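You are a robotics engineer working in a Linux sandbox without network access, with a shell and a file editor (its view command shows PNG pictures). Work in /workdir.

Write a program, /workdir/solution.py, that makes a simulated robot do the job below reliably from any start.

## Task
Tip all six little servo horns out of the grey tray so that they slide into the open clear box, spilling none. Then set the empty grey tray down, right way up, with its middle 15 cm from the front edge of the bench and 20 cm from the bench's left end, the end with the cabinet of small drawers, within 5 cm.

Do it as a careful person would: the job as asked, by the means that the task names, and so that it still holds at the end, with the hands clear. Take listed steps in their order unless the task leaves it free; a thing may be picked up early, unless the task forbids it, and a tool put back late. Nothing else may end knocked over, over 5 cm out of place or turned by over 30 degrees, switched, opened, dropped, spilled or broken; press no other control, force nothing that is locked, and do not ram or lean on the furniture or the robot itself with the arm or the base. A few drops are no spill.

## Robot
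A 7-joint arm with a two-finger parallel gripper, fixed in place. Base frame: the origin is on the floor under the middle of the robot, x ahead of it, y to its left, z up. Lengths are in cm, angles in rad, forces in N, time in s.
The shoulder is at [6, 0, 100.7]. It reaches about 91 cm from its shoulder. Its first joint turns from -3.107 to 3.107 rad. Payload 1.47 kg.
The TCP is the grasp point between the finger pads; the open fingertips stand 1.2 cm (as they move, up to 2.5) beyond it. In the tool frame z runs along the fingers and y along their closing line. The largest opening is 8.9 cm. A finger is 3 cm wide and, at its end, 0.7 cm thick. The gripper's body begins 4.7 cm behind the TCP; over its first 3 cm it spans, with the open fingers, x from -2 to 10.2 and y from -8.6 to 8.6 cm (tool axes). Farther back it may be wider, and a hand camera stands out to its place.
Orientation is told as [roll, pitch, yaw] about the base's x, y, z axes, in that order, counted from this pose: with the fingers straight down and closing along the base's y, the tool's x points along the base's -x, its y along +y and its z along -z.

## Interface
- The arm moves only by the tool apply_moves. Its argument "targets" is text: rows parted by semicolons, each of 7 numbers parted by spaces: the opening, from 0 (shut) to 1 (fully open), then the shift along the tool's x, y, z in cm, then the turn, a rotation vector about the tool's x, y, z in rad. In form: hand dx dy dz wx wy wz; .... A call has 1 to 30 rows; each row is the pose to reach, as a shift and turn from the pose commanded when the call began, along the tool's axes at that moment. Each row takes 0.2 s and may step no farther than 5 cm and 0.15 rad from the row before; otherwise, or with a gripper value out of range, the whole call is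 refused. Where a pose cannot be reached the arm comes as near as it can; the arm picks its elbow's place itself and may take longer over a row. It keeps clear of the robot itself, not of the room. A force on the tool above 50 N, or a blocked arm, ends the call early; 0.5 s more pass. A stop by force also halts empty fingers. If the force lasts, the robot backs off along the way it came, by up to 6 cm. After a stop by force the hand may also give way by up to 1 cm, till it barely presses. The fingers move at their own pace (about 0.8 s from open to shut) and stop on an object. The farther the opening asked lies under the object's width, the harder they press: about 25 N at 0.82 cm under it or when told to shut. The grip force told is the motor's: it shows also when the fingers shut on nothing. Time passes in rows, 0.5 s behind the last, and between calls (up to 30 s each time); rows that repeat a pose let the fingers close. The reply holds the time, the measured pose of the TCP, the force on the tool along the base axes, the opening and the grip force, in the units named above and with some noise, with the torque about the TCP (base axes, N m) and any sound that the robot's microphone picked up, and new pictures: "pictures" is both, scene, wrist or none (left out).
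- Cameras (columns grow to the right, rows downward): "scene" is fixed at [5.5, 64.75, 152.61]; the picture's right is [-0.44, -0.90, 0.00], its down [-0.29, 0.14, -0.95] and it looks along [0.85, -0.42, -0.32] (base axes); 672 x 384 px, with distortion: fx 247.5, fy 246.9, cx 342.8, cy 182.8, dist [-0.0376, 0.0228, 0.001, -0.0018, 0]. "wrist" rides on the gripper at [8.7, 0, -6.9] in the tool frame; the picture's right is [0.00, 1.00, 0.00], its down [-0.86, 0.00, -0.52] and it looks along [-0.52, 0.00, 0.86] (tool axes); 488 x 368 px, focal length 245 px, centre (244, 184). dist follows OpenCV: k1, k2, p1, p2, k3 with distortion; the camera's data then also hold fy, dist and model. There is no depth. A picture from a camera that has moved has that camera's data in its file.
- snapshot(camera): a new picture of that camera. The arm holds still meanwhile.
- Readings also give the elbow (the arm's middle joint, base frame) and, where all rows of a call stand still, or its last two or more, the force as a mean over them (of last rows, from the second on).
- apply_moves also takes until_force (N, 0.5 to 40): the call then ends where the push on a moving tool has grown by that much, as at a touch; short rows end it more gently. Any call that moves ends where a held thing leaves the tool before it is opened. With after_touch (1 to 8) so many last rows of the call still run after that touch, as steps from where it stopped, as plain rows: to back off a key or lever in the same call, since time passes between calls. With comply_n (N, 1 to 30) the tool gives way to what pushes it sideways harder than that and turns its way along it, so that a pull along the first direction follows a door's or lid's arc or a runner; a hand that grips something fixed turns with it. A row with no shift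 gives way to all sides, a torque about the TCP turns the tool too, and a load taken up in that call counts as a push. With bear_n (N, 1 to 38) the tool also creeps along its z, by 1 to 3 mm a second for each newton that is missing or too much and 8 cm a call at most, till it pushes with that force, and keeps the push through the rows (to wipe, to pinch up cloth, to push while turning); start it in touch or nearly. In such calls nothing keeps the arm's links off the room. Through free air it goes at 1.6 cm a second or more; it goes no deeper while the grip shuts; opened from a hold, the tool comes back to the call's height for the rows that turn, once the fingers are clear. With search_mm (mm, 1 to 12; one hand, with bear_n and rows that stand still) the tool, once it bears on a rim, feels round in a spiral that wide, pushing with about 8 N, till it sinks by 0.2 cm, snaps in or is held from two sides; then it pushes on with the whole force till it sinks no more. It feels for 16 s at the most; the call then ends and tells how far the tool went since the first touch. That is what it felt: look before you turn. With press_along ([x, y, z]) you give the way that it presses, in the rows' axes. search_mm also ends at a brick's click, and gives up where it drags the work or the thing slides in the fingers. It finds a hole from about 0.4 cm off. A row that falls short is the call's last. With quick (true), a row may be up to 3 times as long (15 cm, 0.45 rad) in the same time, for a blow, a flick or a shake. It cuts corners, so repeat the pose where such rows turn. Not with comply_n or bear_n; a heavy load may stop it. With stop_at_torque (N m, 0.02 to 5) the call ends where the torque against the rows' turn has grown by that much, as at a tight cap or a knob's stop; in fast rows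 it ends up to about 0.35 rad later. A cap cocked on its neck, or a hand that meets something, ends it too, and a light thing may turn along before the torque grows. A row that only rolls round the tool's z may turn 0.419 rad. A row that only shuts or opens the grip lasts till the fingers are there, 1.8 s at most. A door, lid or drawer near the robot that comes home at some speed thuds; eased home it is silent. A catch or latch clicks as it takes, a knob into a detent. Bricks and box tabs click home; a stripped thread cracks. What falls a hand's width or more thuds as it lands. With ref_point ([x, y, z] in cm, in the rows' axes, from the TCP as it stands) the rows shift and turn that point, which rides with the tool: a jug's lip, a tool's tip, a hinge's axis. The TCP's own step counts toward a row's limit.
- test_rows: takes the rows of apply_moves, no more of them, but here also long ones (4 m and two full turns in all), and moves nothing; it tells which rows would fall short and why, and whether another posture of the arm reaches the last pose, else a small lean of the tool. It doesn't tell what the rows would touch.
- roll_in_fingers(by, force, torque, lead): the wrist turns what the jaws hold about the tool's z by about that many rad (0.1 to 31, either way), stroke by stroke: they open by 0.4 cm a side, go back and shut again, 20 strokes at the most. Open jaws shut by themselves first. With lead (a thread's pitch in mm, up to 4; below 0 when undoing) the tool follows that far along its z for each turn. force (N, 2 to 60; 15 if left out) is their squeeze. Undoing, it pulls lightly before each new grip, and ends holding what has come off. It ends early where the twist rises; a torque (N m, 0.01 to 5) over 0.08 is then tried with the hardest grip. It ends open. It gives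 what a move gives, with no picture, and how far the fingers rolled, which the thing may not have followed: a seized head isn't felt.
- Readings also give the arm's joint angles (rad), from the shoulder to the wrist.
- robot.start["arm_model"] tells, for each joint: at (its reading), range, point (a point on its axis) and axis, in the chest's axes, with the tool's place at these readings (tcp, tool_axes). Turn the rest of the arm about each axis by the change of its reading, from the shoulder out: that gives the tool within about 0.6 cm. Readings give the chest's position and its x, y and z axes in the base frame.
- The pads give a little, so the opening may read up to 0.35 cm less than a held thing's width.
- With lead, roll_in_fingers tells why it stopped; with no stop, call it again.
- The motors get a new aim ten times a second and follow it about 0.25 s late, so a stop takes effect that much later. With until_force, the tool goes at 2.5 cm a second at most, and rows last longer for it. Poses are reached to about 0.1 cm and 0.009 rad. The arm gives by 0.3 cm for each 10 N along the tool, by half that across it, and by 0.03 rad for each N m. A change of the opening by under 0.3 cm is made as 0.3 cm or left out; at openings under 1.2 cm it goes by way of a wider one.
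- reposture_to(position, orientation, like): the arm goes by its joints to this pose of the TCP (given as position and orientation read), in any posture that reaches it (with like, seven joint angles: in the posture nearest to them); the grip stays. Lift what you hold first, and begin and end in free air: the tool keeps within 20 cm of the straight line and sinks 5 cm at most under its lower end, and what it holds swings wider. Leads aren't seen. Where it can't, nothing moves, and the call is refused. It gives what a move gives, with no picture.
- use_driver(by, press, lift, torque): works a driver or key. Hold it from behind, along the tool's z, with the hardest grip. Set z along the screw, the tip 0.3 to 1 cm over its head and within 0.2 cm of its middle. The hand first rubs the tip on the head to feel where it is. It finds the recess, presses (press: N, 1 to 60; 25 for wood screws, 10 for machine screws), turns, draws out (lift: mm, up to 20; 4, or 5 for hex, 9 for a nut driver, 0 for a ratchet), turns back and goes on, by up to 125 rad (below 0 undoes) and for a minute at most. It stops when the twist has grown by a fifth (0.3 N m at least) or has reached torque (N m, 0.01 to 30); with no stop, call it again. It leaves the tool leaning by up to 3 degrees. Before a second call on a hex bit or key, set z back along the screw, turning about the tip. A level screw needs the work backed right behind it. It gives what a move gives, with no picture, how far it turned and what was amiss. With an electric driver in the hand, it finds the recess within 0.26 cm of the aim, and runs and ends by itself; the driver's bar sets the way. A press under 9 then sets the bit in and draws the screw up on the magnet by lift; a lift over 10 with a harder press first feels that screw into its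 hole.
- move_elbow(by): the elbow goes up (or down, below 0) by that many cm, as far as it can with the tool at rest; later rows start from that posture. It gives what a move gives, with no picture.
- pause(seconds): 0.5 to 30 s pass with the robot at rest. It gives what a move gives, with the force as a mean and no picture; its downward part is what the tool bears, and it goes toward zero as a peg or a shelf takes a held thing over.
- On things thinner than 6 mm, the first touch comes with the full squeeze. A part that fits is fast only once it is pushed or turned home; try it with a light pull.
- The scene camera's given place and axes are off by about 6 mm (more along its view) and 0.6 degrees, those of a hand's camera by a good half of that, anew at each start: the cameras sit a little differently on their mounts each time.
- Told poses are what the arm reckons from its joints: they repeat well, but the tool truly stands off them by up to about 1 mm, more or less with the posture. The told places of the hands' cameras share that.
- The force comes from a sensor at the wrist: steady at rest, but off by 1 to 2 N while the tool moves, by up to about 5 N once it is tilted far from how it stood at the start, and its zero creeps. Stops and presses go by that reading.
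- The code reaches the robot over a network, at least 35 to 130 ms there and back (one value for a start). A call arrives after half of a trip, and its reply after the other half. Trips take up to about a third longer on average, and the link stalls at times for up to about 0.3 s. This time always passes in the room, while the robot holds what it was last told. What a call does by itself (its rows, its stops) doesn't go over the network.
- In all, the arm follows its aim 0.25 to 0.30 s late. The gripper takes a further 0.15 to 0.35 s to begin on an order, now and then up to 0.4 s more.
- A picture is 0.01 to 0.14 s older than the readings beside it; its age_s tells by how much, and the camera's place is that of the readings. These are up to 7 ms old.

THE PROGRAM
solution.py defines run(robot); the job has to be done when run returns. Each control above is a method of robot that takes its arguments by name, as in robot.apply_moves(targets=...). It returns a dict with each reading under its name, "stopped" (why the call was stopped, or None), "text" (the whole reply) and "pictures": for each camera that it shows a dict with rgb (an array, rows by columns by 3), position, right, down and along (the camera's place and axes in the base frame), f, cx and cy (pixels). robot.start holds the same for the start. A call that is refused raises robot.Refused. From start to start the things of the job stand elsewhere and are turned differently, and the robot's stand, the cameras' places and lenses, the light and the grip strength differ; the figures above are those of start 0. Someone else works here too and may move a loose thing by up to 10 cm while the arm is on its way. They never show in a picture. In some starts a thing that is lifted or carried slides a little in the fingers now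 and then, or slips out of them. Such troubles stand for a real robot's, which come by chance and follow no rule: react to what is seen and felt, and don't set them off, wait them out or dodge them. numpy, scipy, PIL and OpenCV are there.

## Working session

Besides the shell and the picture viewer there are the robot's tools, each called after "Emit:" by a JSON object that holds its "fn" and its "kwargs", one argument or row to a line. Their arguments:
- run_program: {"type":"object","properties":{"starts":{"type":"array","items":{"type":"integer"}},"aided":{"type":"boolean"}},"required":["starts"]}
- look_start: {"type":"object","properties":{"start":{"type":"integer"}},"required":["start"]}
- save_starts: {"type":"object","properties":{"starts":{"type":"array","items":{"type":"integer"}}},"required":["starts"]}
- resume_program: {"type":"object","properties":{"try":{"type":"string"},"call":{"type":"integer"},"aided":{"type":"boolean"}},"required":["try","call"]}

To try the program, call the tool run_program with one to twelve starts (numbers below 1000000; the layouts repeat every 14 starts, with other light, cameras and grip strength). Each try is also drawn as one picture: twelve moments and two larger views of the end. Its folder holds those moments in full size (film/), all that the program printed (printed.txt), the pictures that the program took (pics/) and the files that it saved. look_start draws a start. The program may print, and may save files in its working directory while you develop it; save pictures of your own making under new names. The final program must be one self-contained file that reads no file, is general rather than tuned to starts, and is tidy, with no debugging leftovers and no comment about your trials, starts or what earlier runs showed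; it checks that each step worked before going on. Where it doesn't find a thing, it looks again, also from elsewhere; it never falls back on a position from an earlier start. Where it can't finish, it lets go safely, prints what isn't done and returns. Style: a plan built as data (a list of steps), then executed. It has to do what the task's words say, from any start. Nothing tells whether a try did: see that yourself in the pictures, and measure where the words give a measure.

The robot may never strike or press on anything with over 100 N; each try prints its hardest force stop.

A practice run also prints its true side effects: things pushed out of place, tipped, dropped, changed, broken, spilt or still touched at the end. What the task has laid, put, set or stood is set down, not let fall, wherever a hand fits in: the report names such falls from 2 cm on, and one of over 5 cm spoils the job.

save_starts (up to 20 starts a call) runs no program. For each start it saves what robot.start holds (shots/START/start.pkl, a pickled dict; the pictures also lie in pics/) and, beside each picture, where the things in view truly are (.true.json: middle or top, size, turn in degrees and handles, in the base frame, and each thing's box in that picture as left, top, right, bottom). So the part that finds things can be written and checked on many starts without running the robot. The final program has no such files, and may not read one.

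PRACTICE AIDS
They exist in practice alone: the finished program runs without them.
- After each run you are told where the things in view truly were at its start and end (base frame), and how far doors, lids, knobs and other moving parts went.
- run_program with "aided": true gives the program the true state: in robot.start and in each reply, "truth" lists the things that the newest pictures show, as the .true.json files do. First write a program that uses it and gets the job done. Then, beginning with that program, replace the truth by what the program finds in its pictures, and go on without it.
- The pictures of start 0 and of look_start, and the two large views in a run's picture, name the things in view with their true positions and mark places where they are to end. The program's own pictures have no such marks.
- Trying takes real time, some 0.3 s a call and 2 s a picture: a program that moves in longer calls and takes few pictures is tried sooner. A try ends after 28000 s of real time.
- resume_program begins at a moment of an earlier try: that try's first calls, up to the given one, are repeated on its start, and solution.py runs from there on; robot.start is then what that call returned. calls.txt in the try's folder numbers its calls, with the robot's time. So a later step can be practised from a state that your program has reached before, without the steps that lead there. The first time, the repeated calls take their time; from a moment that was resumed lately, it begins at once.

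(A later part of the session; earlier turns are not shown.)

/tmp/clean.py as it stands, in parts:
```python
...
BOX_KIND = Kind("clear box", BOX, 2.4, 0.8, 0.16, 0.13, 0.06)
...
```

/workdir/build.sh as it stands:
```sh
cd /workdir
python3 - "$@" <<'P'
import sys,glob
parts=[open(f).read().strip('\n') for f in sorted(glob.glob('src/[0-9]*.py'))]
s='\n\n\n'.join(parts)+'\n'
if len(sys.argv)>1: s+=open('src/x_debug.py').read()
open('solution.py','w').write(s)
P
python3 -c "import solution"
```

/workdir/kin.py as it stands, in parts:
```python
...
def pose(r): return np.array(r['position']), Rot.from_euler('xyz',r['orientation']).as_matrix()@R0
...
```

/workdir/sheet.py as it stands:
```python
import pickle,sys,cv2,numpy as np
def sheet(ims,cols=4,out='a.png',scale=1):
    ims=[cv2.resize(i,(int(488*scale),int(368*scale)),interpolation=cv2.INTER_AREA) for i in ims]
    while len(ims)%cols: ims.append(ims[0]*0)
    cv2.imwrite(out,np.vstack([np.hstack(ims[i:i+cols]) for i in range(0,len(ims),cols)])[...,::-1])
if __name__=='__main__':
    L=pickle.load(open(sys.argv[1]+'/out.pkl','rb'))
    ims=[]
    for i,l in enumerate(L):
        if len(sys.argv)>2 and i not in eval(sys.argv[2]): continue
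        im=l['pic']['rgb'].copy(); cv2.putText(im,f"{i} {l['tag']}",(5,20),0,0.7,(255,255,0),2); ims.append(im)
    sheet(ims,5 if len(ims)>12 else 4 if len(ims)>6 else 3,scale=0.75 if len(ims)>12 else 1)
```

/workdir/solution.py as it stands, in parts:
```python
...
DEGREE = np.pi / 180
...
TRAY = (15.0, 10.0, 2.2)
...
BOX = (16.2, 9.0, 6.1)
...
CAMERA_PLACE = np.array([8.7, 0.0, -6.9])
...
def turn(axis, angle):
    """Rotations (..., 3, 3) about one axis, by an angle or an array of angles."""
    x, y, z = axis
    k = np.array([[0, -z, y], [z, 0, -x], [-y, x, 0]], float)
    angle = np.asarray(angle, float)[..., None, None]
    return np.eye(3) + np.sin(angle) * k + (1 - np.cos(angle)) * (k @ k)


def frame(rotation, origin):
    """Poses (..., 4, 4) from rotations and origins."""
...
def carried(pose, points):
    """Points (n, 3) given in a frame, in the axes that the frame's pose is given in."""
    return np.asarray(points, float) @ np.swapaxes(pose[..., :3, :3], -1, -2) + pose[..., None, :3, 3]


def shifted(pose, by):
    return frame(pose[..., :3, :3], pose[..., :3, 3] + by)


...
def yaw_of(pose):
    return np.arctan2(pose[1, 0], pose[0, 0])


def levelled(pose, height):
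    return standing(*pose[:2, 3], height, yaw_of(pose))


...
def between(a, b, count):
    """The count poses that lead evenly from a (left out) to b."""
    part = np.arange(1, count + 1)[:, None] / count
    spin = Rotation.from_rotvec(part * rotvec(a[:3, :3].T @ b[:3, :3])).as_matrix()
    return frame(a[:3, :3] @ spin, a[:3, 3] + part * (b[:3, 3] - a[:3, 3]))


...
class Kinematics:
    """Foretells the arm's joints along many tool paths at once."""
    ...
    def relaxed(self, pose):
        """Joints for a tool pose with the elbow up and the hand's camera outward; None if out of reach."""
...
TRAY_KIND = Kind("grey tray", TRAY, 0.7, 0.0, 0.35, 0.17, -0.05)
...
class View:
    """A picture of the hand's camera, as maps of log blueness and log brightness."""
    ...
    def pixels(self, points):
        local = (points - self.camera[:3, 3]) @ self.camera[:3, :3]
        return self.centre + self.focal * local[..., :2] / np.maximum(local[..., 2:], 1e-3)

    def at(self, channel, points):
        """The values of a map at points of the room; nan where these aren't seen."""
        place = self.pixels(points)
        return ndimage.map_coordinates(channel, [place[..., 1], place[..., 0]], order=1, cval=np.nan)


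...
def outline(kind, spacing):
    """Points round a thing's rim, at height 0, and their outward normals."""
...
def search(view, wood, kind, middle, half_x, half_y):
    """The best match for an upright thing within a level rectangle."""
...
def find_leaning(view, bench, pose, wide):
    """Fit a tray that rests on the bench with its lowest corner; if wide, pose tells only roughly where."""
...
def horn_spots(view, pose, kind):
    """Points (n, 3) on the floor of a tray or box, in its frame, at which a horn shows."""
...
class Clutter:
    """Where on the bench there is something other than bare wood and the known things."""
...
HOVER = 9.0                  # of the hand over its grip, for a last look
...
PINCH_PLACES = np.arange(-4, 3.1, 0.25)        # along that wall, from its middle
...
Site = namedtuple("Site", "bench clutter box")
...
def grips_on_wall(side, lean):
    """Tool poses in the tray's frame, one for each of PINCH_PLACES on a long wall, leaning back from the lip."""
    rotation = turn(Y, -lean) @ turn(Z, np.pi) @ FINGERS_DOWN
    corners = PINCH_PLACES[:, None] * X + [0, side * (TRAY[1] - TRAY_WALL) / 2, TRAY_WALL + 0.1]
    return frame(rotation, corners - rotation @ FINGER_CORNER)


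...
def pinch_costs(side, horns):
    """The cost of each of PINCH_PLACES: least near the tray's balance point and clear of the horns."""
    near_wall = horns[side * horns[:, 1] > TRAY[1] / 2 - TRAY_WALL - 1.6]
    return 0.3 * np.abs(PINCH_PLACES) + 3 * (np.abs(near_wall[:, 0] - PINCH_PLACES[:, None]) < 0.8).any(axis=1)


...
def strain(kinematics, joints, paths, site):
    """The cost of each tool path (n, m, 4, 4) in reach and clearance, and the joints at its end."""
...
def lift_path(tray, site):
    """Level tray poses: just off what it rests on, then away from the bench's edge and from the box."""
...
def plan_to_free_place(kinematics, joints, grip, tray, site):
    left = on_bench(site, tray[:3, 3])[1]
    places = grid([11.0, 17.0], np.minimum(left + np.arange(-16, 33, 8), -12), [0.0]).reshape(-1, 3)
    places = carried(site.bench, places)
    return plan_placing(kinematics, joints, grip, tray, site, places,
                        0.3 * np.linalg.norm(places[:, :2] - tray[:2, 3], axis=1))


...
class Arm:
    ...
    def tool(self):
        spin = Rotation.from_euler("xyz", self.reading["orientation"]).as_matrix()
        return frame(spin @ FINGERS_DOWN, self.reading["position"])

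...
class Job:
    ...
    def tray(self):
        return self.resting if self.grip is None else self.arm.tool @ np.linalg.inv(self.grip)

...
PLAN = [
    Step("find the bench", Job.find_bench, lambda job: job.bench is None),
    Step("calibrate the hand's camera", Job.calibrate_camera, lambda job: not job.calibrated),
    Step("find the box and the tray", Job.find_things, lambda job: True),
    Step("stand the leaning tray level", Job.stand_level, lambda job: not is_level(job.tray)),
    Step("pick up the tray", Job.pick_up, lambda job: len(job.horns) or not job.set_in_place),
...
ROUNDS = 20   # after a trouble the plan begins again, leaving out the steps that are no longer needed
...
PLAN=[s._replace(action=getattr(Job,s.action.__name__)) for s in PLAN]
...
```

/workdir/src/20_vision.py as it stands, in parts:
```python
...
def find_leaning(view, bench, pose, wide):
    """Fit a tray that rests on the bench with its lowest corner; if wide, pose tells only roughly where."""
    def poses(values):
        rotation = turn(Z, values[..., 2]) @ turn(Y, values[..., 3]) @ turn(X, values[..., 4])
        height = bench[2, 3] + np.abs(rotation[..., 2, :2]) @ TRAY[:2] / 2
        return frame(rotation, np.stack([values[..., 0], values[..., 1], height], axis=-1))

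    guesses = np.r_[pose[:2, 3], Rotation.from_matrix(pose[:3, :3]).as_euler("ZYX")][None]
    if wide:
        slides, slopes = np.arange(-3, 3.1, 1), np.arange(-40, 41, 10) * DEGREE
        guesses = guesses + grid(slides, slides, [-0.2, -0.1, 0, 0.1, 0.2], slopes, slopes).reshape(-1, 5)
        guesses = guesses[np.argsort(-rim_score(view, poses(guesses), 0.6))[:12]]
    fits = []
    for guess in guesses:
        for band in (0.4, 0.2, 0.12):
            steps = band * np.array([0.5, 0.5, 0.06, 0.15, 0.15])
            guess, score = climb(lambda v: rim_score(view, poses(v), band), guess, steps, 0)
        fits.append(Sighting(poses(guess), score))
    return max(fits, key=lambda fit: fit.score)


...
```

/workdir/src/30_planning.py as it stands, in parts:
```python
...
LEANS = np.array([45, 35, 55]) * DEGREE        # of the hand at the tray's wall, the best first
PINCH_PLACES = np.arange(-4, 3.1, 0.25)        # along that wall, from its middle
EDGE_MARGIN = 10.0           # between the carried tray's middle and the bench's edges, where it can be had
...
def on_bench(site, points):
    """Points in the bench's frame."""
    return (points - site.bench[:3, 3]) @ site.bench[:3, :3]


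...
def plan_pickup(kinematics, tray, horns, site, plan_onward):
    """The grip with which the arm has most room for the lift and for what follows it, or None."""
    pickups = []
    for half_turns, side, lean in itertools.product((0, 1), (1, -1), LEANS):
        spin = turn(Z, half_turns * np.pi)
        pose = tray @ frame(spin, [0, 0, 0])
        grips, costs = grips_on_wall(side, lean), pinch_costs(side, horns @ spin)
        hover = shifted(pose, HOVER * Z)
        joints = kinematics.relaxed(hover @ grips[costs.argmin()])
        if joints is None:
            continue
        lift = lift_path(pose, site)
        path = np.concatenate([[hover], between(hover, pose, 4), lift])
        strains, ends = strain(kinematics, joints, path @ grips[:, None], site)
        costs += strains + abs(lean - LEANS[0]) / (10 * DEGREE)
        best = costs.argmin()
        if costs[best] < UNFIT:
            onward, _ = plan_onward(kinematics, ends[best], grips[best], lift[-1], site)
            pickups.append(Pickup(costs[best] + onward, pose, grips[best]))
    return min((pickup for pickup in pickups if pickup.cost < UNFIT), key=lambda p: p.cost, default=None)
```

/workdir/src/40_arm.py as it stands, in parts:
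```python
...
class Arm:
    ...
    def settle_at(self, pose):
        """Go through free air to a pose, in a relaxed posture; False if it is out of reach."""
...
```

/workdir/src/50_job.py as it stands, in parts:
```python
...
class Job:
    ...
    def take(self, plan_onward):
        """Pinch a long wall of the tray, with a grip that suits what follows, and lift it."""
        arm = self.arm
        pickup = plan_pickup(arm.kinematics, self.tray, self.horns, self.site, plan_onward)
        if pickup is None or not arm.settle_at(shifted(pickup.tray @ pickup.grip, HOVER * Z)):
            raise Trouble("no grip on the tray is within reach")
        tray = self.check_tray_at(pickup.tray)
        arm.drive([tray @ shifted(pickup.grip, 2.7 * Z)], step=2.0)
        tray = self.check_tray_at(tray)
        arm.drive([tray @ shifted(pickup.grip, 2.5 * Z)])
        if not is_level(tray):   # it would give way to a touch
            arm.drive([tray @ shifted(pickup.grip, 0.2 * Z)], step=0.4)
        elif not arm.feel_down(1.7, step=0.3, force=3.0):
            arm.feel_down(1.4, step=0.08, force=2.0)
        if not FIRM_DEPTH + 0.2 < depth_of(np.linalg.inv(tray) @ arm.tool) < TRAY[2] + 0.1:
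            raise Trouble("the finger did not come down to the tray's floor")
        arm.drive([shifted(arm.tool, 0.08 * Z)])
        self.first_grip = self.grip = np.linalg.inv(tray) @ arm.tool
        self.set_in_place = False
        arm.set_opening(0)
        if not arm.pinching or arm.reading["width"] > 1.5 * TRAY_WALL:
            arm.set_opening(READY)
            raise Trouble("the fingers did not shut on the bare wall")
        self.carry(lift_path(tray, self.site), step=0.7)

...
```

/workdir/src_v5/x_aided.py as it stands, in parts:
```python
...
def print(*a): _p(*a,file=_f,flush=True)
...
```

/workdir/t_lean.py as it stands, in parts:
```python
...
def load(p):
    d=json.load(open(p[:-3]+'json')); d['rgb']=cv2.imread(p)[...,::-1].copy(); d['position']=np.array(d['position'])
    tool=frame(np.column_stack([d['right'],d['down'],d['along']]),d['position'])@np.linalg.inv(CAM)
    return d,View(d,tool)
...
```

Emit:
{"fn": "resume_program", "kwargs": {
  "try": "019_start1007",
  "call": 35,
  "aided": true
}}

```text
start 1007: the program ran to its end; ended at 608 s after 381 calls; force stops 0; side effects: tray horns was dropped, not set down; picture: runs/021_start1007/film.png
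truly, at the start (base frame, cm): horn tray middle [66.8, 1.2, 81.1], turned -50.0 degrees; spares box middle [67.3, -23.6, 83.0], turned 14.0 degrees; workbench front strip top [62.5, -55.0, 80.0], turned -90.0 degrees
truly, at the end (base frame, cm): horn tray middle [67.0, -11.0, 84.2], turned -47.0 degrees; spares box middle [67.3, -23.7, 83.0], turned 14.0 degrees; single servo horn middle [62.4, -6.3, 81.7], turned 37.0 degrees; double servo horn middle [63.9, -5.2, 81.8], turned -133.0 degrees; cross servo horn middle [65.4, -4.8, 81.4], turned -138.0 degrees; double servo horn middle [66.7, -4.4, 81.4], turned 124.0 degrees; cross servo horn middle [65.4, -5.5, 81.8], turned 143.0 degrees; workbench front strip top [62.5, -55.0, 80.0], turned -90.0 degrees; battery pack middle [83.5, -5.0, 82.9], turned -80.0 degrees; battery pack middle [80.8, 0.8, 80.7], turned -104.0 degrees; servo holder middle [83.5, -19.0, 80.8], turned -90.0 degrees; battery pack middle [84.4, 8.9, 80.7], turned -81.0 degrees; small nylon gear middle [83.0, -33.0, 80.4], turned -90.0 degrees; tester power switch middle [98.4, -16.1, 83.0], turned to -0.0 degrees (shut 0.0, open 24.0); lid middle [62.0, -45.0, 80.8], turned -90.0 degrees; battery charger middle [97.0, 1.0, 82.5], turned -90.0 degrees
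truly, parts that move: tester power switch turns from 0 (shut) to 24 (open) degrees: -0 at the start, -0 to -0 on the way, -0 at the end; pulse knob turns from 0 (shut) to 270 (open) degrees: 67.5 at the start, 67.5 to 67.5 on the way, 67.5 at the end; parts scale tare button slides from 0 (shut) to 2 (open) mm: -0 at the start, -0 to -0 on the way, -0 at the end
Could not calibrate the hand's camera: the views of the tray disagree.
Could not calibrate the hand's camera: the views of the tray disagree.
Could not calibrate the hand's camera: the views of the tray disagree.
Could not calibrate the hand's camera: the views of the tray disagree.
Could not calibrate the hand's camera: the views of the tray disagree.
Could not calibrate the hand's camera: the views of the tray disagree.
Could not calibrate the hand's camera: the views of the tray disagree.
Could not calibrate the hand's camera: the views of the tray disagree.
Could not calibrate the hand's camera: the views of the tray disagree.
Could not calibrate the hand's camera: the views of the tray disagree.
Could not calibrate the hand's camera: the views of the tray disagree.
Could not calibrate the hand's camera: the views of the tray disagree.
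Could not calibrate the hand's camera: the views of the tray disagree.
Could not calibrate the hand's camera: the views of the tray disagree.
Could not calibrate the hand's camera: the views of the tray disagree.
Could not calibrate the hand's camera: the views of the tray disagree.
Could not calibrate the hand's camera: the views of the tray disagree.
Could not calibrate the hand's camera: the views of the tray disagree.
Could not calibrate the hand's camera: the views of the tray disagree.
Could not calibrate the hand's camera: the views of the tray disagree.
Not done: the tray has not been emptied; no horns are seen in the box; the tray has not been set down in its place.
```

Emit:
{"fn": "run_program", "kwargs": {
  "starts": [1007],
  "aided": true
}}

```text
start 1007: the program ran to its end; ended at 133 s after 83 calls; force stops 0; side effects: none; picture: runs/022_start1007/film.png
truly, at the start (base frame, cm): horn tray middle [66.8, 1.2, 81.1], turned -50.0 degrees; spares box middle [67.3, -23.6, 83.0], turned 14.0 degrees; workbench front strip top [62.5, -55.0, 80.0], turned -90.0 degrees
truly, at the end (base frame, cm): horn tray middle [65.4, 14.7, 81.1], turned -60.0 degrees; spares box middle [67.3, -23.6, 83.0], turned 14.0 degrees; workbench front strip top [62.5, -55.0, 80.0], turned -90.0 degrees; battery pack middle [80.8, 0.8, 80.7], turned -104.0 degrees; battery pack middle [84.4, 8.9, 80.7], turned -81.0 degrees; battery pack middle [83.5, -5.0, 82.9], turned -80.0 degrees; parts scale middle [89.0, 22.5, 80.9], turned -90.0 degrees; battery charger middle [97.0, 1.0, 82.5], turned -90.0 degrees
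truly, parts that move: parts scale tare button slides from 0 (shut) to 2 (open) mm: -0 at the start, -0 to -0 on the way, -0 at the end; tester power switch turns from 0 (shut) to 24 (open) degrees: -0 at the start, -0 to -0 on the way, -0 at the end; charge button slides from 0 (shut) to 2 (open) mm: -0 at the start, -0 to -0 on the way, -0 at the end; store button slides from 0 (shut) to 2 (open) mm: -0 at the start, -0 to -0 on the way, -0 at the end; pulse knob turns from 0 (shut) to 270 (open) degrees: 67.5 at the start, 67.5 to 67.5 on the way, 67.5 at the end; centre button slides from 0 (shut) to 2 (open) mm: -0 at the start, -0 to -0 on the way, -0 at the end; sweep button slides from 0 (shut) to 2 (open) mm: -0 at the start, -0 to -0 on the way, -0 at the end
Could not set the tray down in its place: stopped in row 5: the held thing left the tool; the commanded pose is now the measured one.
Done: the tray stands empty in its place; horns show in the box and none beside it.
```

```bash
cd /workdir && grep -E "calibrate|bench" runs/022_start1007/log.txt && cat runs/022_start1007/log.txt | tail -22 | cut -c1-200 && cat > seed.sh <<'E'
# usage: seed.sh z mx my mz  (development only: dbg build with a given calibration, for resumes)
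bash build.sh dbg
cat >> solution.py <<P
def _cal(self): self.bench[2,3],self.arm.mount_error,self.calibrated=$1,np.array([$2,$3,$4]),True
PLAN[1]=PLAN[1]._replace(action=_cal); ROUNDS=4
P
E
```

```text
2 find_bench t 6.6 bench [50.69 34.81 80.19] -0.014
7 calibrate_camera t 20.2 z 79.92 mount [0.04 0.03 0.14]
18 carry t 67.8 corner [-0.38  4.83  0.98] lean 48 tilt 50 z 94.6 w 0.27 err [-0.01 -0.04  0.1 ]
18 pour t 67.8 left 0
19 carry t 72.0 corner [-0.42  4.8   0.96] lean 48 tilt 20 z 91.5 w 0.27 err [-0.05 -0.01  0.04]
19 carry TROUBLE stopped in row 5: the held thing left the tool; the commanded pose is now the measured one t 74.0 tcp [69.99 11.59 91.58] q [ 0.5   0.61 -0.15  1.49 -0.69  1.06  1.91]
19 put_in_place TROUBLE stopped in row 5: the held thing left the tool; the commanded pose is now the measured one t 74.0 tcp [69.99 11.59 91.58] q [ 0.5   0.61 -0.15  1.49 -0.69  1.06  1.91]
19 make_safe t 77.9 ok
22 find_near t 86.1 [ 67.25 -23.62  79.92] 14.2 tilt 0
23 find_near t 89.1 [66.71  6.54 79.92] 119.8 tilt 0
23 find_things t 89.1 horns 0 box True spilt False
   pickup (2.34, 120, array([0. , 4.8, 0.5]), 45)
26 carry t 108.7 corner [0.12 4.85 0.51] lean 45 tilt 0 z 81.5 w 0.27 err [ 0.02 -0.08  0.05]
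26 take t 108.7 ok
26 pick_up t 108.7 ok
27 carry t 113.0 corner [0.06 4.88 0.51] lean 45 tilt 0 z 82.8 w 0.27 err [-0.03 -0.04  0.03]
28 carry t 115.7 corner [0.12 4.85 0.48] lean 45 tilt 0 z 82.9 w 0.27 err [-0.03 -0.01  0.05]
29 carry t 117.0 corner [-0.07  4.85  1.69] lean 45 tilt 0 z 80.1 w 0.27 err [-0.04  0.04  0.07]
29 set_down t 122.2 ok
29 put_in_place t 122.2 ok
32 find_near t 129.8 [ 67.24 -23.64  79.92] 14.0 tilt 0
33 find_near t 133.1 [65.34 14.67 79.92] 119.5 tilt 0
33 find_things t 133.1 horns 0 box True spilt False
33 check_result t 133.1 ok
```

```bash
cd /workdir && bash seed.sh 79.92 0.04 0.03 0.14
```

```text
(no output)
```

Emit:
{"fn": "resume_program", "kwargs": {
  "try": "019_start1007",
  "call": 35,
  "aided": true
}}

```text
start 1007: the program ran to its end; ended at 157 s after 57 calls; force stops 0; side effects: tray horns was dropped, not set down; picture: runs/023_start1007/film.png
truly, at the start (base frame, cm): horn tray middle [66.8, 1.2, 81.1], turned -50.0 degrees; spares box middle [67.3, -23.6, 83.0], turned 14.0 degrees; workbench front strip top [62.5, -55.0, 80.0], turned -90.0 degrees
truly, at the end (base frame, cm): horn tray middle [67.0, -11.0, 84.2], turned -47.0 degrees; spares box middle [67.3, -23.7, 83.0], turned 14.0 degrees; workbench front strip top [62.5, -55.0, 80.0], turned -90.0 degrees; battery pack middle [83.5, -5.0, 82.9], turned -80.0 degrees; battery pack middle [80.8, 0.8, 80.7], turned -104.0 degrees; servo holder middle [83.5, -19.0, 80.8], turned -90.0 degrees; brass standoff middle [79.7, -26.7, 80.2], turned -50.0 degrees; battery pack middle [84.4, 8.9, 80.7], turned -81.0 degrees; store button middle [93.4, 0.7, 82.8], slid to -0.0 (shut 0.0, open 0.2); charge button middle [93.4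, 3.9, 82.8], slid to -0.0 (shut 0.0, open 0.2); centre button middle [96.6, -19.5, 83.0], slid to -0.0 (shut 0.0, open 0.2); tester power switch middle [98.4, -16.1, 83.0], turned to -0.0 degrees (shut 0.0, open 24.0); small nylon gear middle [83.0, -33.0, 80.4], turned -90.0 degrees; battery charger middle [97.0, 1.0, 82.5], turned -90.0 degrees; sweep button middle [96.6, -23.5, 83.0], slid to -0.0 (shut 0.0, open 0.2); pulse knob middle [98.7, -30.5, 83.3], turned to 67.5 degrees (shut 0.0, open 270.0)
truly, parts that move: store button slides from 0 (shut) to 2 (open) mm: -0 at the start, -0 to -0 on the way, -0 at the end; charge button slides from 0 (shut) to 2 (open) mm: -0 at the start, -0 to -0 on the way, -0 at the end; centre button slides from 0 (shut) to 2 (open) mm: -0 at the start, -0 to -0 on the way, -0 at the end; tester power switch turns from 0 (shut) to 24 (open) degrees: -0 at the start, -0 to -0 on the way, -0 at the end; pulse knob turns from 0 (shut) to 270 (open) degrees: 67.5 at the start, 67.5 to 67.5 on the way, 67.5 at the end; sweep button slides from 0 (shut) to 2 (open) mm: -0 at the start, -0 to -0 on the way, -0 at the end
Could not stand the leaning tray level: the tray is no longer where it was.
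Could not stand the leaning tray level: the tray is no longer where it was.
Could not stand the leaning tray level: the tray is no longer where it was.
Could not stand the leaning tray level: the tray is no longer where it was.
Not done: the tray has not been emptied; no horns are seen in the box; the tray has not been set down in its place.
```

```bash
cd /workdir && cat runs/023_*/log.txt | cut -c1-220
```

```text
snapshot keys ['stopped', 'text', 'taken', 'truth', 'pictures']
2 find_bench t 59.8 bench [50.66 35.13 79.66] -0.014
3 find_near t 62.7 [ 67.28 -23.64  79.92] 14.0 tilt 0
5 find_near t 68.3 [ 67.26 -11.37  82.86] 133.5 tilt 19
5 find_things t 68.3 horns 250 box False spilt False
   pickup (15.44, -47, array([3. , 4.8, 0.5]), 55)
6 take TROUBLE the tray is no longer where it was t 78.0 tcp [71.67 -8.51 94.8 ] q [ 0.34  0.46 -0.27  1.88 -1.69  0.87  2.18]
6 stand_level TROUBLE the tray is no longer where it was t 78.0 tcp [71.67 -8.51 94.8 ] q [ 0.34  0.46 -0.27  1.88 -1.69  0.87  2.18]
6 make_safe t 81.5 ok
9 find_near t 88.1 [ 67.26 -23.65  79.92] 14.1 tilt 0
11 find_near t 93.7 [ 67.18 -11.4   82.96] 133.5 tilt 20
11 find_things t 93.7 horns 241 box False spilt False
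   pickup (15.35, -47, array([3. , 4.8, 0.5]), 55)
12 take TROUBLE the tray is no longer where it was t 103.0 tcp [71.58 -8.47 94.84] q [ 0.35  0.47 -0.28  1.88 -1.67  0.87  2.17]
12 stand_level TROUBLE the tray is no longer where it was t 103.0 tcp [71.58 -8.47 94.84] q [ 0.35  0.47 -0.28  1.88 -1.67  0.87  2.17]
12 make_safe t 106.6 ok
15 find_near t 113.3 [ 67.27 -23.66  79.92] -166.0 tilt 0
17 find_near t 118.9 [ 67.23 -11.35  82.9 ] 133.4 tilt 20
17 find_things t 118.9 horns 253 box False spilt False
   pickup (16.21, -47, array([3. , 4.8, 0.5]), 55)
18 take TROUBLE the tray is no longer where it was t 128.2 tcp [71.59 -8.44 94.81] q [ 0.33  0.46 -0.26  1.88 -1.7   0.88  2.2 ]
18 stand_level TROUBLE the tray is no longer where it was t 128.2 tcp [71.59 -8.44 94.81] q [ 0.33  0.46 -0.26  1.88 -1.7   0.88  2.2 ]
18 make_safe t 131.6 ok
21 find_near t 138.1 [ 67.28 -23.66  79.92] 14.1 tilt 0
23 find_near t 143.8 [ 67.24 -11.34  82.9 ] 133.3 tilt 20
23 find_things t 143.8 horns 242 box False spilt False
   pickup (16.16, -47, array([3. , 4.8, 0.5]), 55)
24 take TROUBLE the tray is no longer where it was t 153.1 tcp [71.66 -8.51 94.85] q [ 0.34  0.47 -0.27  1.88 -1.68  0.87  2.18]
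24 stand_level TROUBLE the tray is no longer where it was t 153.1 tcp [71.66 -8.51 94.85] q [ 0.34  0.47 -0.27  1.88 -1.68  0.87  2.18]
24 make_safe t 156.5 ok
```

```bash
cd /workdir && cat > t_lean3.py <<'E'
import sys,pickle,cv2,numpy as np
from solution import *
from sheet import sheet
np.set_printoptions(precision=2,suppress=True,linewidth=190)
L=pickle.load(open(sys.argv[1]+'/out.pkl','rb')); ims=[]
for i in eval(sys.argv[2]):
    l=L[i]; v=View(l['pic'],l['tool'],l['mount']); t=[t for t in l['truth'] if t['name']=='horn tray'][0]
    if i==eval(sys.argv[2])[0]: print(t)
    c=np.array(t['centre']); s=search(v,l['wood'],TRAY_KIND,np.r_[c[:2],l['bench'][2,3]],6,6)
    if 'find_near' in l['tag']: f=find_leaning(v,l['bench'],s.pose,True); last=f
    else: f=find_leaning(v,l['bench'],last.pose,False)
    print(i,l['tag'],'err',carried(f.pose,[[0,0,1.1]])[0]-c,Rotation.from_matrix(f.pose[:3,:3]).as_euler('ZYX',degrees=True),round(f.score,2))
    im=cv2.resize(l['pic']['rgb'],None,fx=2,fy=2,interpolation=cv2.INTER_CUBIC)
    for P,col in ((last.pose,(255,0,0)),(f.pose,(0,255,0))):
        for q in v.pixels(carried(P,outline(TRAY_KIND,0.5)[0]+2.2*Z)): cv2.circle(im,tuple(int(x) for x in np.clip(2*q+0.5,-999,1999)),1,col,-1)
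    ims.append(im)
sheet(ims,2,scale=2)
E
OMP_NUM_THREADS=1 python3 t_lean3.py runs/023_start1007 '[3,4,5]'
```

```text
{'name': 'horn tray', 'centre': [67.0, -11.0, 84.2], 'size': [15.0, 10.0, 2.2], 'yaw': -47.0, 'tilt': 21, 'foot_top_z': [80.0, 88.5]}
3 look_at<find_near<find<find_things err [-0.01 -0.01  0.15] [133.22  19.31  11.41] 0.8
4 look_at<find_near<find<find_things err [ 0.12  0.   -0.31] [133.52  17.91   7.56] 0.68
5 check_tray_at<take<stand_level<attempt err [-0.28 -1.52 -0.73] [128.98  10.   -14.09] 0.26
```

View /workdir/a.png

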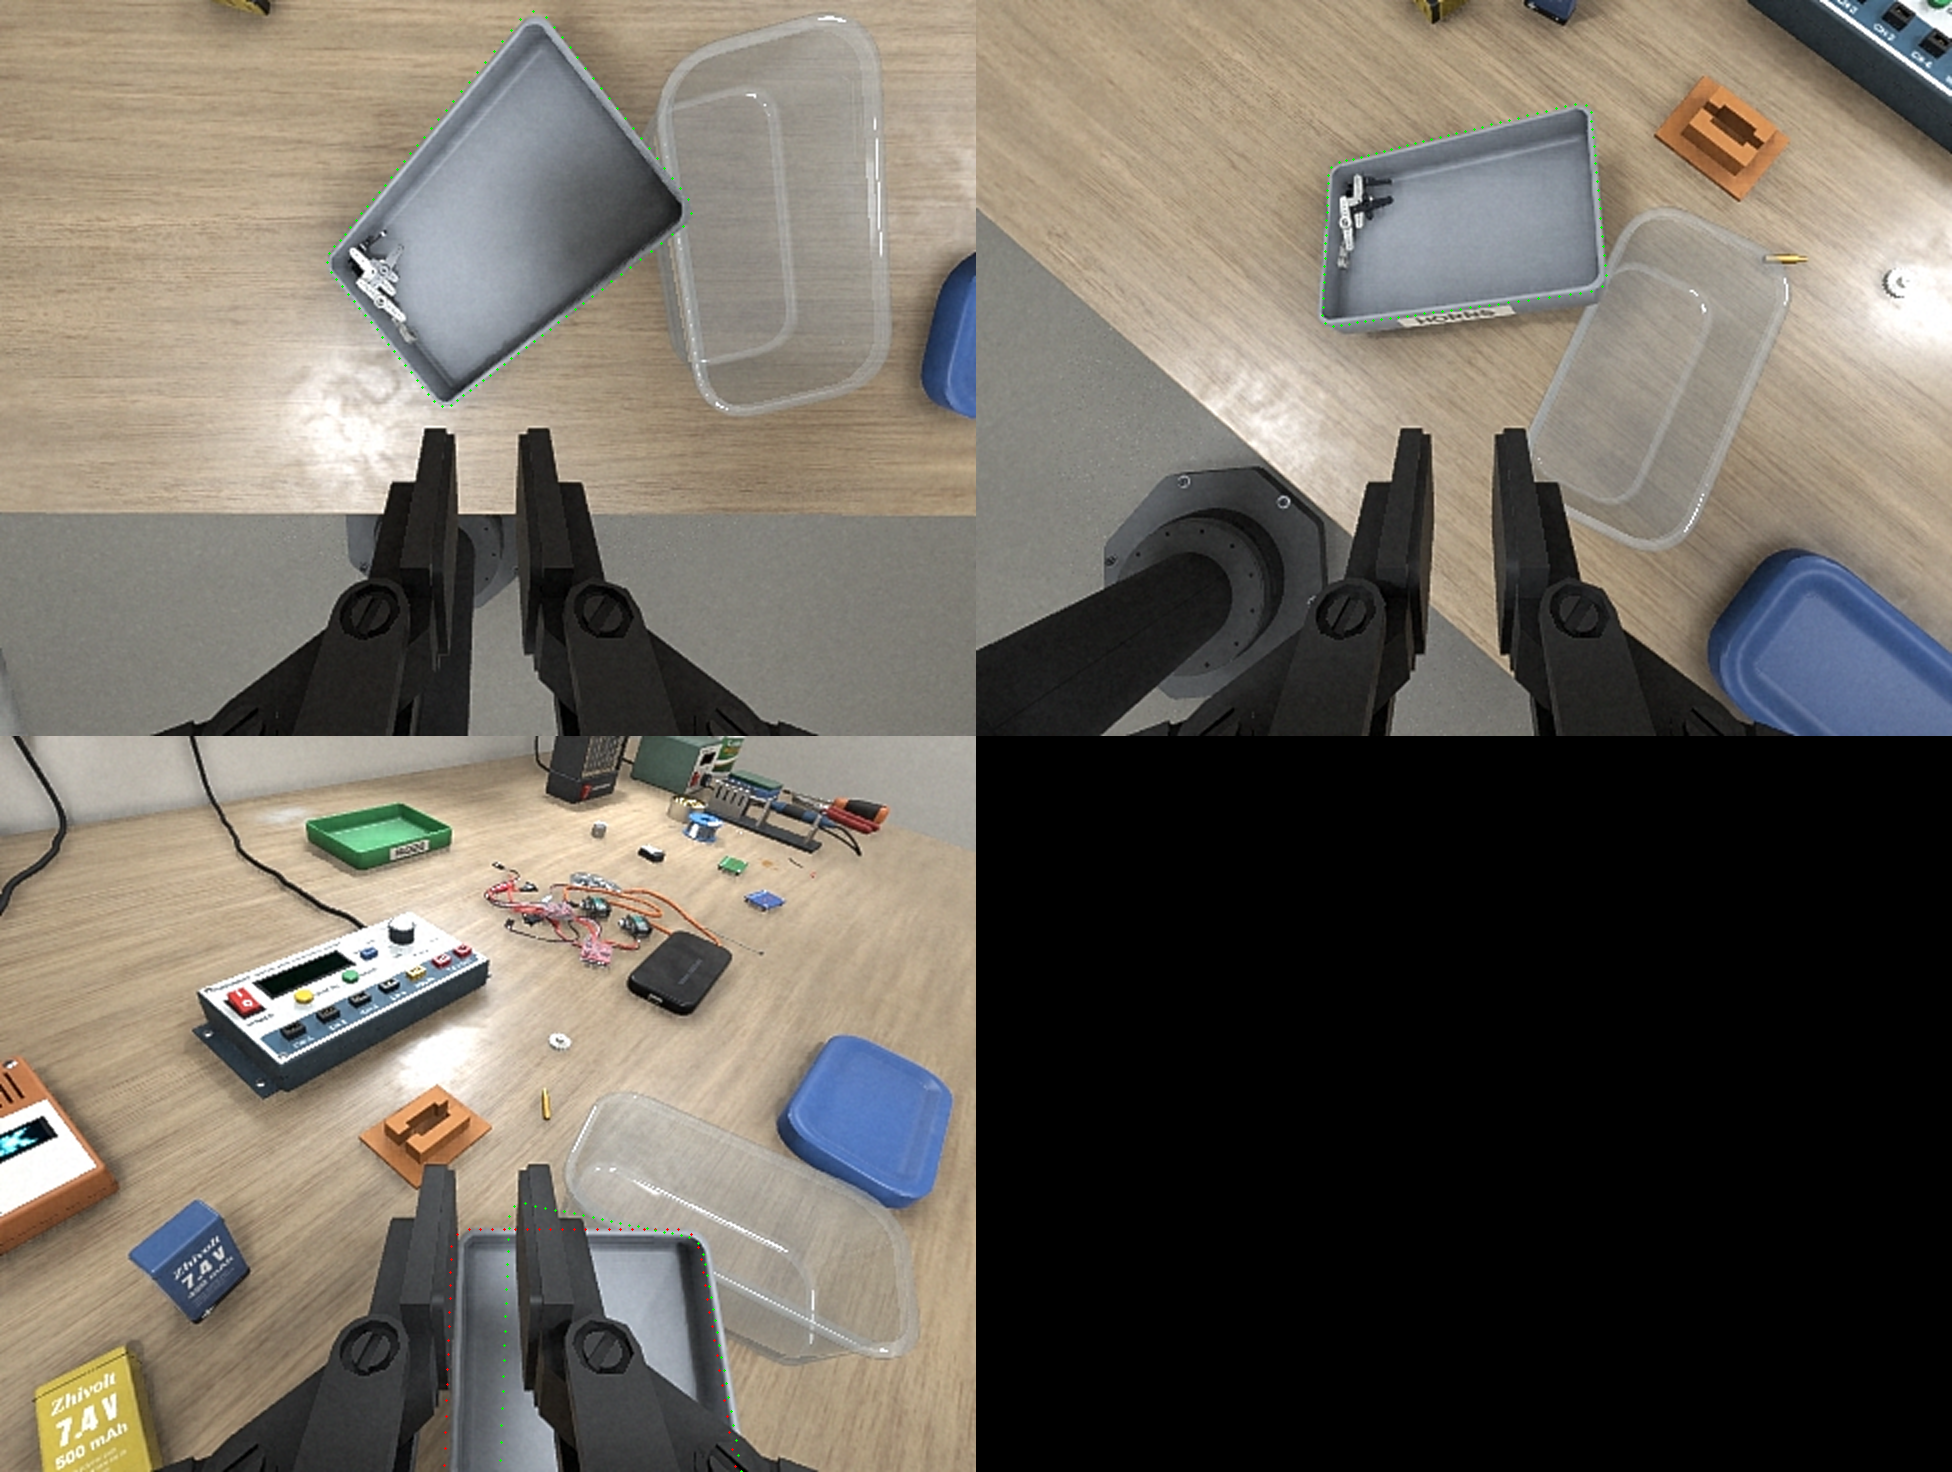

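```bash
cd /workdir && cat > t_seen.py <<'E'
import pickle,numpy as np
from solution import *
np.set_printoptions(precision=2,suppress=True,linewidth=190)
CAM=frame(np.column_stack([[0,1,0],[-0.857,0,-0.515],[-0.515,0,0.857]]),CAMERA_PLACE)
def view_at(tool):
    c=tool@CAM
    return View(dict(right=c[:3,0],down=c[:3,1],along=c[:3,2],position=c[:3,3],f=245.,cx=244.,cy=184.,rgb=np.full((368,488,3),100,np.uint8)),tool)
rim=outline(TRAY_KIND,0.5)[0]+2.2*Z
for h in (9,6,2.7):
  for lean in (35,45,55):
    g=grips_on_wall(1,lean*DEGREE)[::4]
    print(h,lean,np.array([np.isfinite(view_at(shifted(x,h*Z)).at(view_at(shifted(x,h*Z)).blue,rim)).mean() for x in g]))
print(PINCH_PLACES[::4])
E
python3 t_seen.py; grep -h "pickup" runs/01[678]*/log.txt | awk -F'[][]' '{split($2,a,","); n=split($3,b,","); print int(a[1]+10.5)-10, b[n]}' | sort -n | uniq -c
```

```text
9 35 [0.72 0.68 0.64 0.6  0.55 0.51 0.47 0.43]
9 45 [0.67 0.62 0.58 0.54 0.5  0.46 0.42 0.38]
9 55 [0.61 0.57 0.53 0.48 0.44 0.4  0.29 0.26]
6 35 [0.73 0.67 0.63 0.59 0.54 0.49 0.45 0.41]
6 45 [0.68 0.63 0.59 0.55 0.51 0.47 0.43 0.39]
6 55 [0.63 0.59 0.55 0.51 0.47 0.43 0.39 0.29]
2.7 35 [0.7  0.65 0.61 0.57 0.52 0.48 0.44 0.4 ]
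2.7 45 [0.68 0.64 0.6  0.56 0.52 0.47 0.43 0.39]
2.7 55 [0.67 0.62 0.58 0.54 0.5  0.46 0.42 0.38]
[-4. -3. -2. -1.  0.  1.  2.  3.]
     17 0 
      4 0  35)
     18 0  45)
      3 0  55)
      7 1  35)
     20 1  45)
      7 1  55)
      1 2  25)
```

```bash
cd /workdir && cat > t_lean4.py <<'E'
import sys,pickle,glob,cv2,numpy as np
import solution as S
from solution import *
np.set_printoptions(precision=2,suppress=True,linewidth=190)
L=pickle.load(open('runs/023_start1007/out.pkl','rb'))
st=pickle.load(open(sorted(glob.glob('shots/*/start.pkl'))[0],'rb')); K=Kinematics(st)
V=[View(l['pic'],l['tool'],l['mount']) for l in L[:5]]; wood=L[4]['wood']; bench=L[4]['bench']
s=search(V[4],wood,TRAY_KIND,np.r_[67,-11,bench[2,3]],6,6); tray=find_leaning(V[4],bench,s.pose,True).pose
box=L[5]['box']; site=Site(bench,Clutter(V[:2],wood,bench,[(levelled(tray,bench[2,3]),TRAY),(box,BOX)]),box)
horns=horn_spots(V[4],tray,TRAY_KIND)
for ht,side,lean in itertools.product((0,1),(1,-1),np.array([25,35,45,55])*DEGREE):
    spin=turn(Z,ht*np.pi); pose=tray@frame(spin,[0,0,0]); grips,costs=grips_on_wall(side,lean),pinch_costs(side,horns@spin)
    hover=shifted(pose,HOVER*pose[:3,2]); j=K.relaxed(hover@grips[costs.argmin()])
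    if j is None: print(ht,side,round(lean/DEGREE),'no'); continue
    lift=lift_path(pose,site); path=np.concatenate([[hover],between(hover,pose,4),lift]); s_,ends=strain(K,j,path@grips[:,None],site)
    b=(s_+costs).argmin(); on=plan_to_free_place(K,ends[b],grips[b],lift[-1],site)[0]
    print(ht,side,round(lean/DEGREE),'yaw',round(yaw_of(pose)/DEGREE),j,s_[::4],PINCH_PLACES[b],round(on,1))
E
OMP_NUM_THREADS=1 python3 t_lean4.py
```

```text
0 1 25 yaw 134 [-0.38  0.52  0.28  1.38 -0.15  1.44 -2.37] [4550.73 3325.6  3045.36 2018.11    8.86    4.92    3.32    2.55] 3.0 3.3
0 1 35 yaw 134 [-0.39  0.7   0.29  1.09 -0.09  1.68 -2.41] [ 43839.94 141457.61  99286.62  38900.34  30985.71  16310.22   3071.71   2025.19] 3.0 19.2
0 1 45 no
0 1 55 no
0 -1 25 yaw 134 [-0.19  0.84  0.27  0.88 -0.19  1.61 -2.27] [ 71098.01  67656.3   45018.59 120482.92  77135.28  19318.94   2236.67   3071.68] 2.0 4589.4
0 -1 35 no
0 -1 45 no
0 -1 55 no
1 1 25 yaw -46 [ 0.3   0.4  -0.24  1.79 -0.87  0.77  1.49] [1112.63 1099.26 1085.43 1071.62 1058.3  1045.95 1034.94 1025.54] 3.0 3.2
1 1 35 yaw -46 [ 0.36  0.39 -0.26  1.87 -1.17  0.77  1.77] [2111.54 2111.44 2110.1  1107.35 1103.13 1097.38 1093.75 1090.17] 3.0 3.4
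1 1 45 yaw -46 [ 0.39  0.4  -0.24  1.92 -1.44  0.85  2.02] [1032.04 1033.51 1035.44 1037.81 1040.59 1043.73 1047.12 1050.63] -3.5 4.0
1 1 55 yaw -46 [ 0.41  0.43 -0.21  1.97 -1.65  0.98  2.23] [1016.37 1014.72 1013.23 1011.9  1010.75 1009.77    9.      8.44] 3.0 4.9
1 -1 25 yaw -46 [ 0.06  0.15 -0.1   2.09 -1.03  0.69  1.52] [2446.57 2497.59 2566.75 2658.29 2777.34 2882.98 2820.72 2721.41] -4.0 3.3
1 -1 35 yaw -46 [ 0.08  0.13 -0.08  2.16 -1.35  0.72  1.83] [2342.44 2358.89 2372.02 2400.94 2435.27 2473.42 2513.55 2553.89] -4.0 3.5
1 -1 45 yaw -46 [ 0.09  0.14 -0.04  2.22 -1.63  0.82  2.09] [1011.45 1011.26 1011.62 1012.71 1014.76 1018.1  1023.15 1030.57] -2.5 4.0
1 -1 55 yaw -46 [ 0.11  0.17  0.    2.27 -1.83  0.98  2.31] [2024.61 2021.87 1019.32 1016.96 1014.78 1012.78 1010.94 1009.28] 3.0 4.9
```

```bash
cd /workdir && cat >> t_lean4.py <<'E'
print('---')
_sf=S.shortfall; rec=[]
def sf(room,least,ample): rec.append(room.reshape(len(room),-1).min(axis=1)); return _sf(room,least,ample)
S.shortfall=sf
for ht,side,lean in ((1,1,25),(1,1,35),(1,1,45),(1,-1,35),(0,1,25),(0,1,35)):
    spin=turn(Z,ht*np.pi); pose=tray@frame(spin,[0,0,0]); grips=grips_on_wall(side,lean*DEGREE)[[16]]
    hover=shifted(pose,HOVER*pose[:3,2]); j=K.relaxed(hover@grips[0]); lift=lift_path(pose,site); path=np.concatenate([[hover],between(hover,pose,4),lift])
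    rec.clear(); strain(K,j,path@grips[:,None],site); print(ht,side,lean,'bench clutter box base limits span diff miss',np.array(rec).ravel())
g=site.clutter.gaps; im=cv2.cvtColor((np.clip(g,0,10)*25).astype(np.uint8),cv2.COLOR_GRAY2BGR); im=cv2.resize(im,None,fx=4,fy=4,interpolation=0)
for P,k in ((tray,TRAY_KIND),(box,BOX_KIND)):
    for p in on_bench(site,carried(P,outline(k,0.5)[0])): cv2.circle(im,(int(-p[1]*8),int(p[0]*8)),1,(0,0,255),-1)
cv2.imwrite('a.png',im[::-1])
E
OMP_NUM_THREADS=1 python3 t_lean4.py | sed -n '/---/,$p'
```

```text
---
1 1 25 bench clutter box base limits span diff miss [ 5.17  5.97  9.23 48.49  1.36 13.02 -0.55 -0.76]
1 1 35 bench clutter box base limits span diff miss [ 4.7   6.06  9.84 47.25  1.11 15.47 -0.6  -0.99]
1 1 45 bench clutter box base limits span diff miss [ 3.19  6.73 10.37 46.42  0.84 16.79 -0.51 -0.64]
1 -1 35 bench clutter box base limits span diff miss [ 5.9  14.88  5.79 39.93  0.98 21.54 -0.73 -1.95]
0 1 25 bench clutter box base limits span diff miss [ 6.83 13.73  4.42 51.55  0.48  1.73 -0.56 -0.27]
0 1 35 bench clutter box base limits span diff miss [  6.91  11.9    3.79  53.23   0.39   0.03  -0.4  -15.33]
```

View /workdir/a.png

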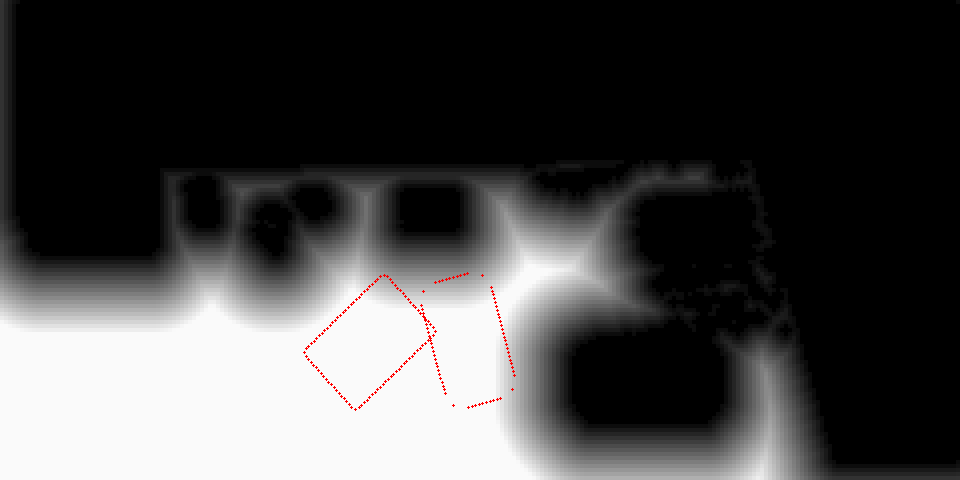

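```bash
cd /workdir && python3 - <<'E'
def sub(f,a,b):
    s=open(f).read(); assert s.count(a)==1,(f,a,s.count(a)); open(f,'w').write(s.replace(a,b))
P='src/30_planning.py'; J='src/50_job.py'; V='src/20_vision.py'
sub(P,"hover = shifted(pose, HOVER * Z)","hover = shifted(pose, HOVER * pose[:3, 2])")
sub(P,"between(hover, pose, 4), lift])","between(hover, pose, 4), between(pose, lift[0], 4), lift[1:]])")
sub(P,"np.arange(-4, 3.1, 0.25)        #","np.arange(-4, 1.6, 0.25)        #")
sub(J,"arm.settle_at(shifted(pickup.tray @ pickup.grip, HOVER * Z))","arm.settle_at(pickup.tray @ shifted(pickup.grip, HOVER * Z))")
sub(V,'''        for band in (0.4, 0.2, 0.12):
''','''        for band in (0.4, 0.2, 0.12) if wide else (0.2, 0.12):
''')
E
bash seed.sh 79.92 0.04 0.03 0.14
```

```text
(no output)
```

Emit:
{"fn": "resume_program", "kwargs": {
  "try": "019_start1007",
  "call": 35,
  "aided": true
}}

```text
start 1007: the program ran to its end; ended at 184 s after 79 calls; force stops 0; side effects: none; picture: runs/024_start1007/film.png
truly, at the start (base frame, cm): horn tray middle [66.8, 1.2, 81.1], turned -50.0 degrees; spares box middle [67.3, -23.6, 83.0], turned 14.0 degrees; workbench front strip top [62.5, -55.0, 80.0], turned -90.0 degrees
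truly, at the end (base frame, cm): horn tray middle [65.4, 14.9, 81.1], turned -66.0 degrees; spares box middle [67.3, -23.7, 83.0], turned 14.0 degrees; workbench front strip top [62.5, -55.0, 80.0], turned -90.0 degrees; battery pack middle [80.8, 0.8, 80.7], turned -104.0 degrees; battery pack middle [84.4, 8.9, 80.7], turned -81.0 degrees; battery pack middle [83.5, -5.0, 82.9], turned -80.0 degrees; parts scale middle [89.0, 22.5, 80.9], turned -90.0 degrees; battery charger middle [97.0, 1.0, 82.5], turned -90.0 degrees
truly, parts that move: store button slides from 0 (shut) to 2 (open) mm: -0 at the start, -0 to -0 on the way, -0 at the end; charge button slides from 0 (shut) to 2 (open) mm: -0 at the start, -0 to -0 on the way, -0 at the end; centre button slides from 0 (shut) to 2 (open) mm: -0 at the start, -0 to -0 on the way, -0 at the end; tester power switch turns from 0 (shut) to 24 (open) degrees: -0 at the start, -0 to -0 on the way, -0 at the end; pulse knob turns from 0 (shut) to 270 (open) degrees: 67.5 at the start, 67.5 to 67.5 on the way, 67.5 at the end; sweep button slides from 0 (shut) to 2 (open) mm: -0 at the start, -0 to -0 on the way, -0 at the end; parts scale tare button slides from 0 (shut) to 2 (open) mm: -0 at the start, -0 to -0 on the way, -0 at the end
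Done: the tray stands empty in its place; horns show in the box and none beside it.
```

```bash
cd /workdir && cat runs/024_*/log.txt | cut -c1-220
```

```text
snapshot keys ['stopped', 'text', 'taken', 'truth', 'pictures']
2 find_bench t 60.5 bench [50.67 35.07 79.72] -0.014
3 find_near t 63.3 [ 67.25 -23.68  79.92] 13.9 tilt 0
5 find_near t 69.5 [ 67.22 -11.38  82.96] 133.4 tilt 20
5 find_things t 69.5 horns 252 box False spilt False
   pickup (4.01, -47, array([ 0. , -4.8,  0.5]), 45)
8 carry t 88.9 corner [-0.07 -4.78  0.72] lean 46 tilt 0 z 88.1 w 0.27 err [-0.04 -0.08  0.13]
8 take t 88.9 ok
10 carry t 93.6 corner [-0.03 -4.78  0.72] lean 46 tilt 0 z 88.6 w 0.27 err [-0.06 -0.07  0.15]
11 carry t 96.2 corner [-0.03 -4.75  0.69] lean 46 tilt 0 z 82.9 w 0.27 err [-0.13 -0.09  0.11]
12 carry t 97.4 corner [-0.03 -4.75  0.66] lean 46 tilt 0 z 81.3 w 0.27 err [-0.09 -0.07  0.16]
12 set_down t 104.6 ok
12 put_aside t 104.6 ok
15 find_near t 112.6 [ 67.25 -23.65  79.92] -165.9 tilt 0
16 find_near t 114.6 [67.13 -3.51 79.92] 131.7 tilt 0
16 find_things t 114.6 horns 352 box False spilt False
16 stand_level t 114.6 ok
   pickup (12.07, -48, array([0. , 4.8, 0.5]), 55)
19 carry t 134.6 corner [-0.01  4.85  0.47] lean 55 tilt 0 z 81.5 w 0.27 err [-0.04  0.05  0.01]
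19 take t 134.6 ok
19 pick_up t 134.6 ok
20 carry t 138.0 corner [-0.01  4.88  0.5 ] lean 55 tilt 0 z 82.9 w 0.27 err [-0.1   0.03  0.02]
21 carry t 143.2 corner [-0.07  4.85  0.47] lean 55 tilt 50 z 94.6 w 0.27 err [-0.09  0.04  0.04]
21 check_box t 143.2 ok
22 carry t 145.3 corner [-0.    4.81  0.36] lean 55 tilt 68 z 95.6 w 0.27 err [-0.03  0.04  0.03]
23 carry t 147.5 corner [-0.07  4.87  0.46] lean 55 tilt 85 z 95.5 w 0.27 err [-0.02  0.06  0.01]
24 carry t 152.1 corner [-0.1   4.93  0.5 ] lean 55 tilt 122 z 95.3 w 0.27 err [-0.08  0.08  0.01]
25 carry t 157.0 corner [-0.11  4.84  0.49] lean 55 tilt 50 z 94.7 w 0.27 err [-0.03 -0.07  0.02]
25 pour t 157.0 left 0
26 carry t 161.3 corner [-0.02  4.87  0.45] lean 55 tilt 19 z 91.6 w 0.27 err [-0.1   0.    0.02]
27 carry t 163.9 corner [-0.02  4.84  0.46] lean 55 tilt 0 z 82.9 w 0.27 err [-0.06  0.01  0.04]
28 carry t 165.1 corner [-0.03  4.88  0.51] lean 55 tilt 0 z 81.2 w 0.27 err [-0.05  0.01  0.04]
28 set_down t 173.0 ok
28 put_in_place t 173.0 ok
31 find_near t 180.7 [ 67.26 -23.66  79.92] -166.1 tilt 0
32 find_near t 184.0 [65.38 14.78 79.92] 113.3 tilt 0
32 find_things t 184.0 horns 0 box True spilt False
32 check_result t 184.0 ok
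```

```bash
cd /workdir && python3 sheet.py runs/024_start1007 '[4,5,6,7,9,15,20,22,23,30,31]' && cat t_truthspill.py | head -30
```

```text
import pickle,sys,glob,numpy as np,solution as S
for r in sorted(sum([glob.glob(a) for a in sys.argv[1:]],[])):
    L=pickle.load(open(r+'/out.pkl','rb'))
    low={tuple(np.round(t['centre'],0)) for l in L[-5:] for t in l['truth'] if 'servo horn' in t['name'] and t['centre'][2]<80.35}
    print(r[5:],len(low),end=' | ')
```

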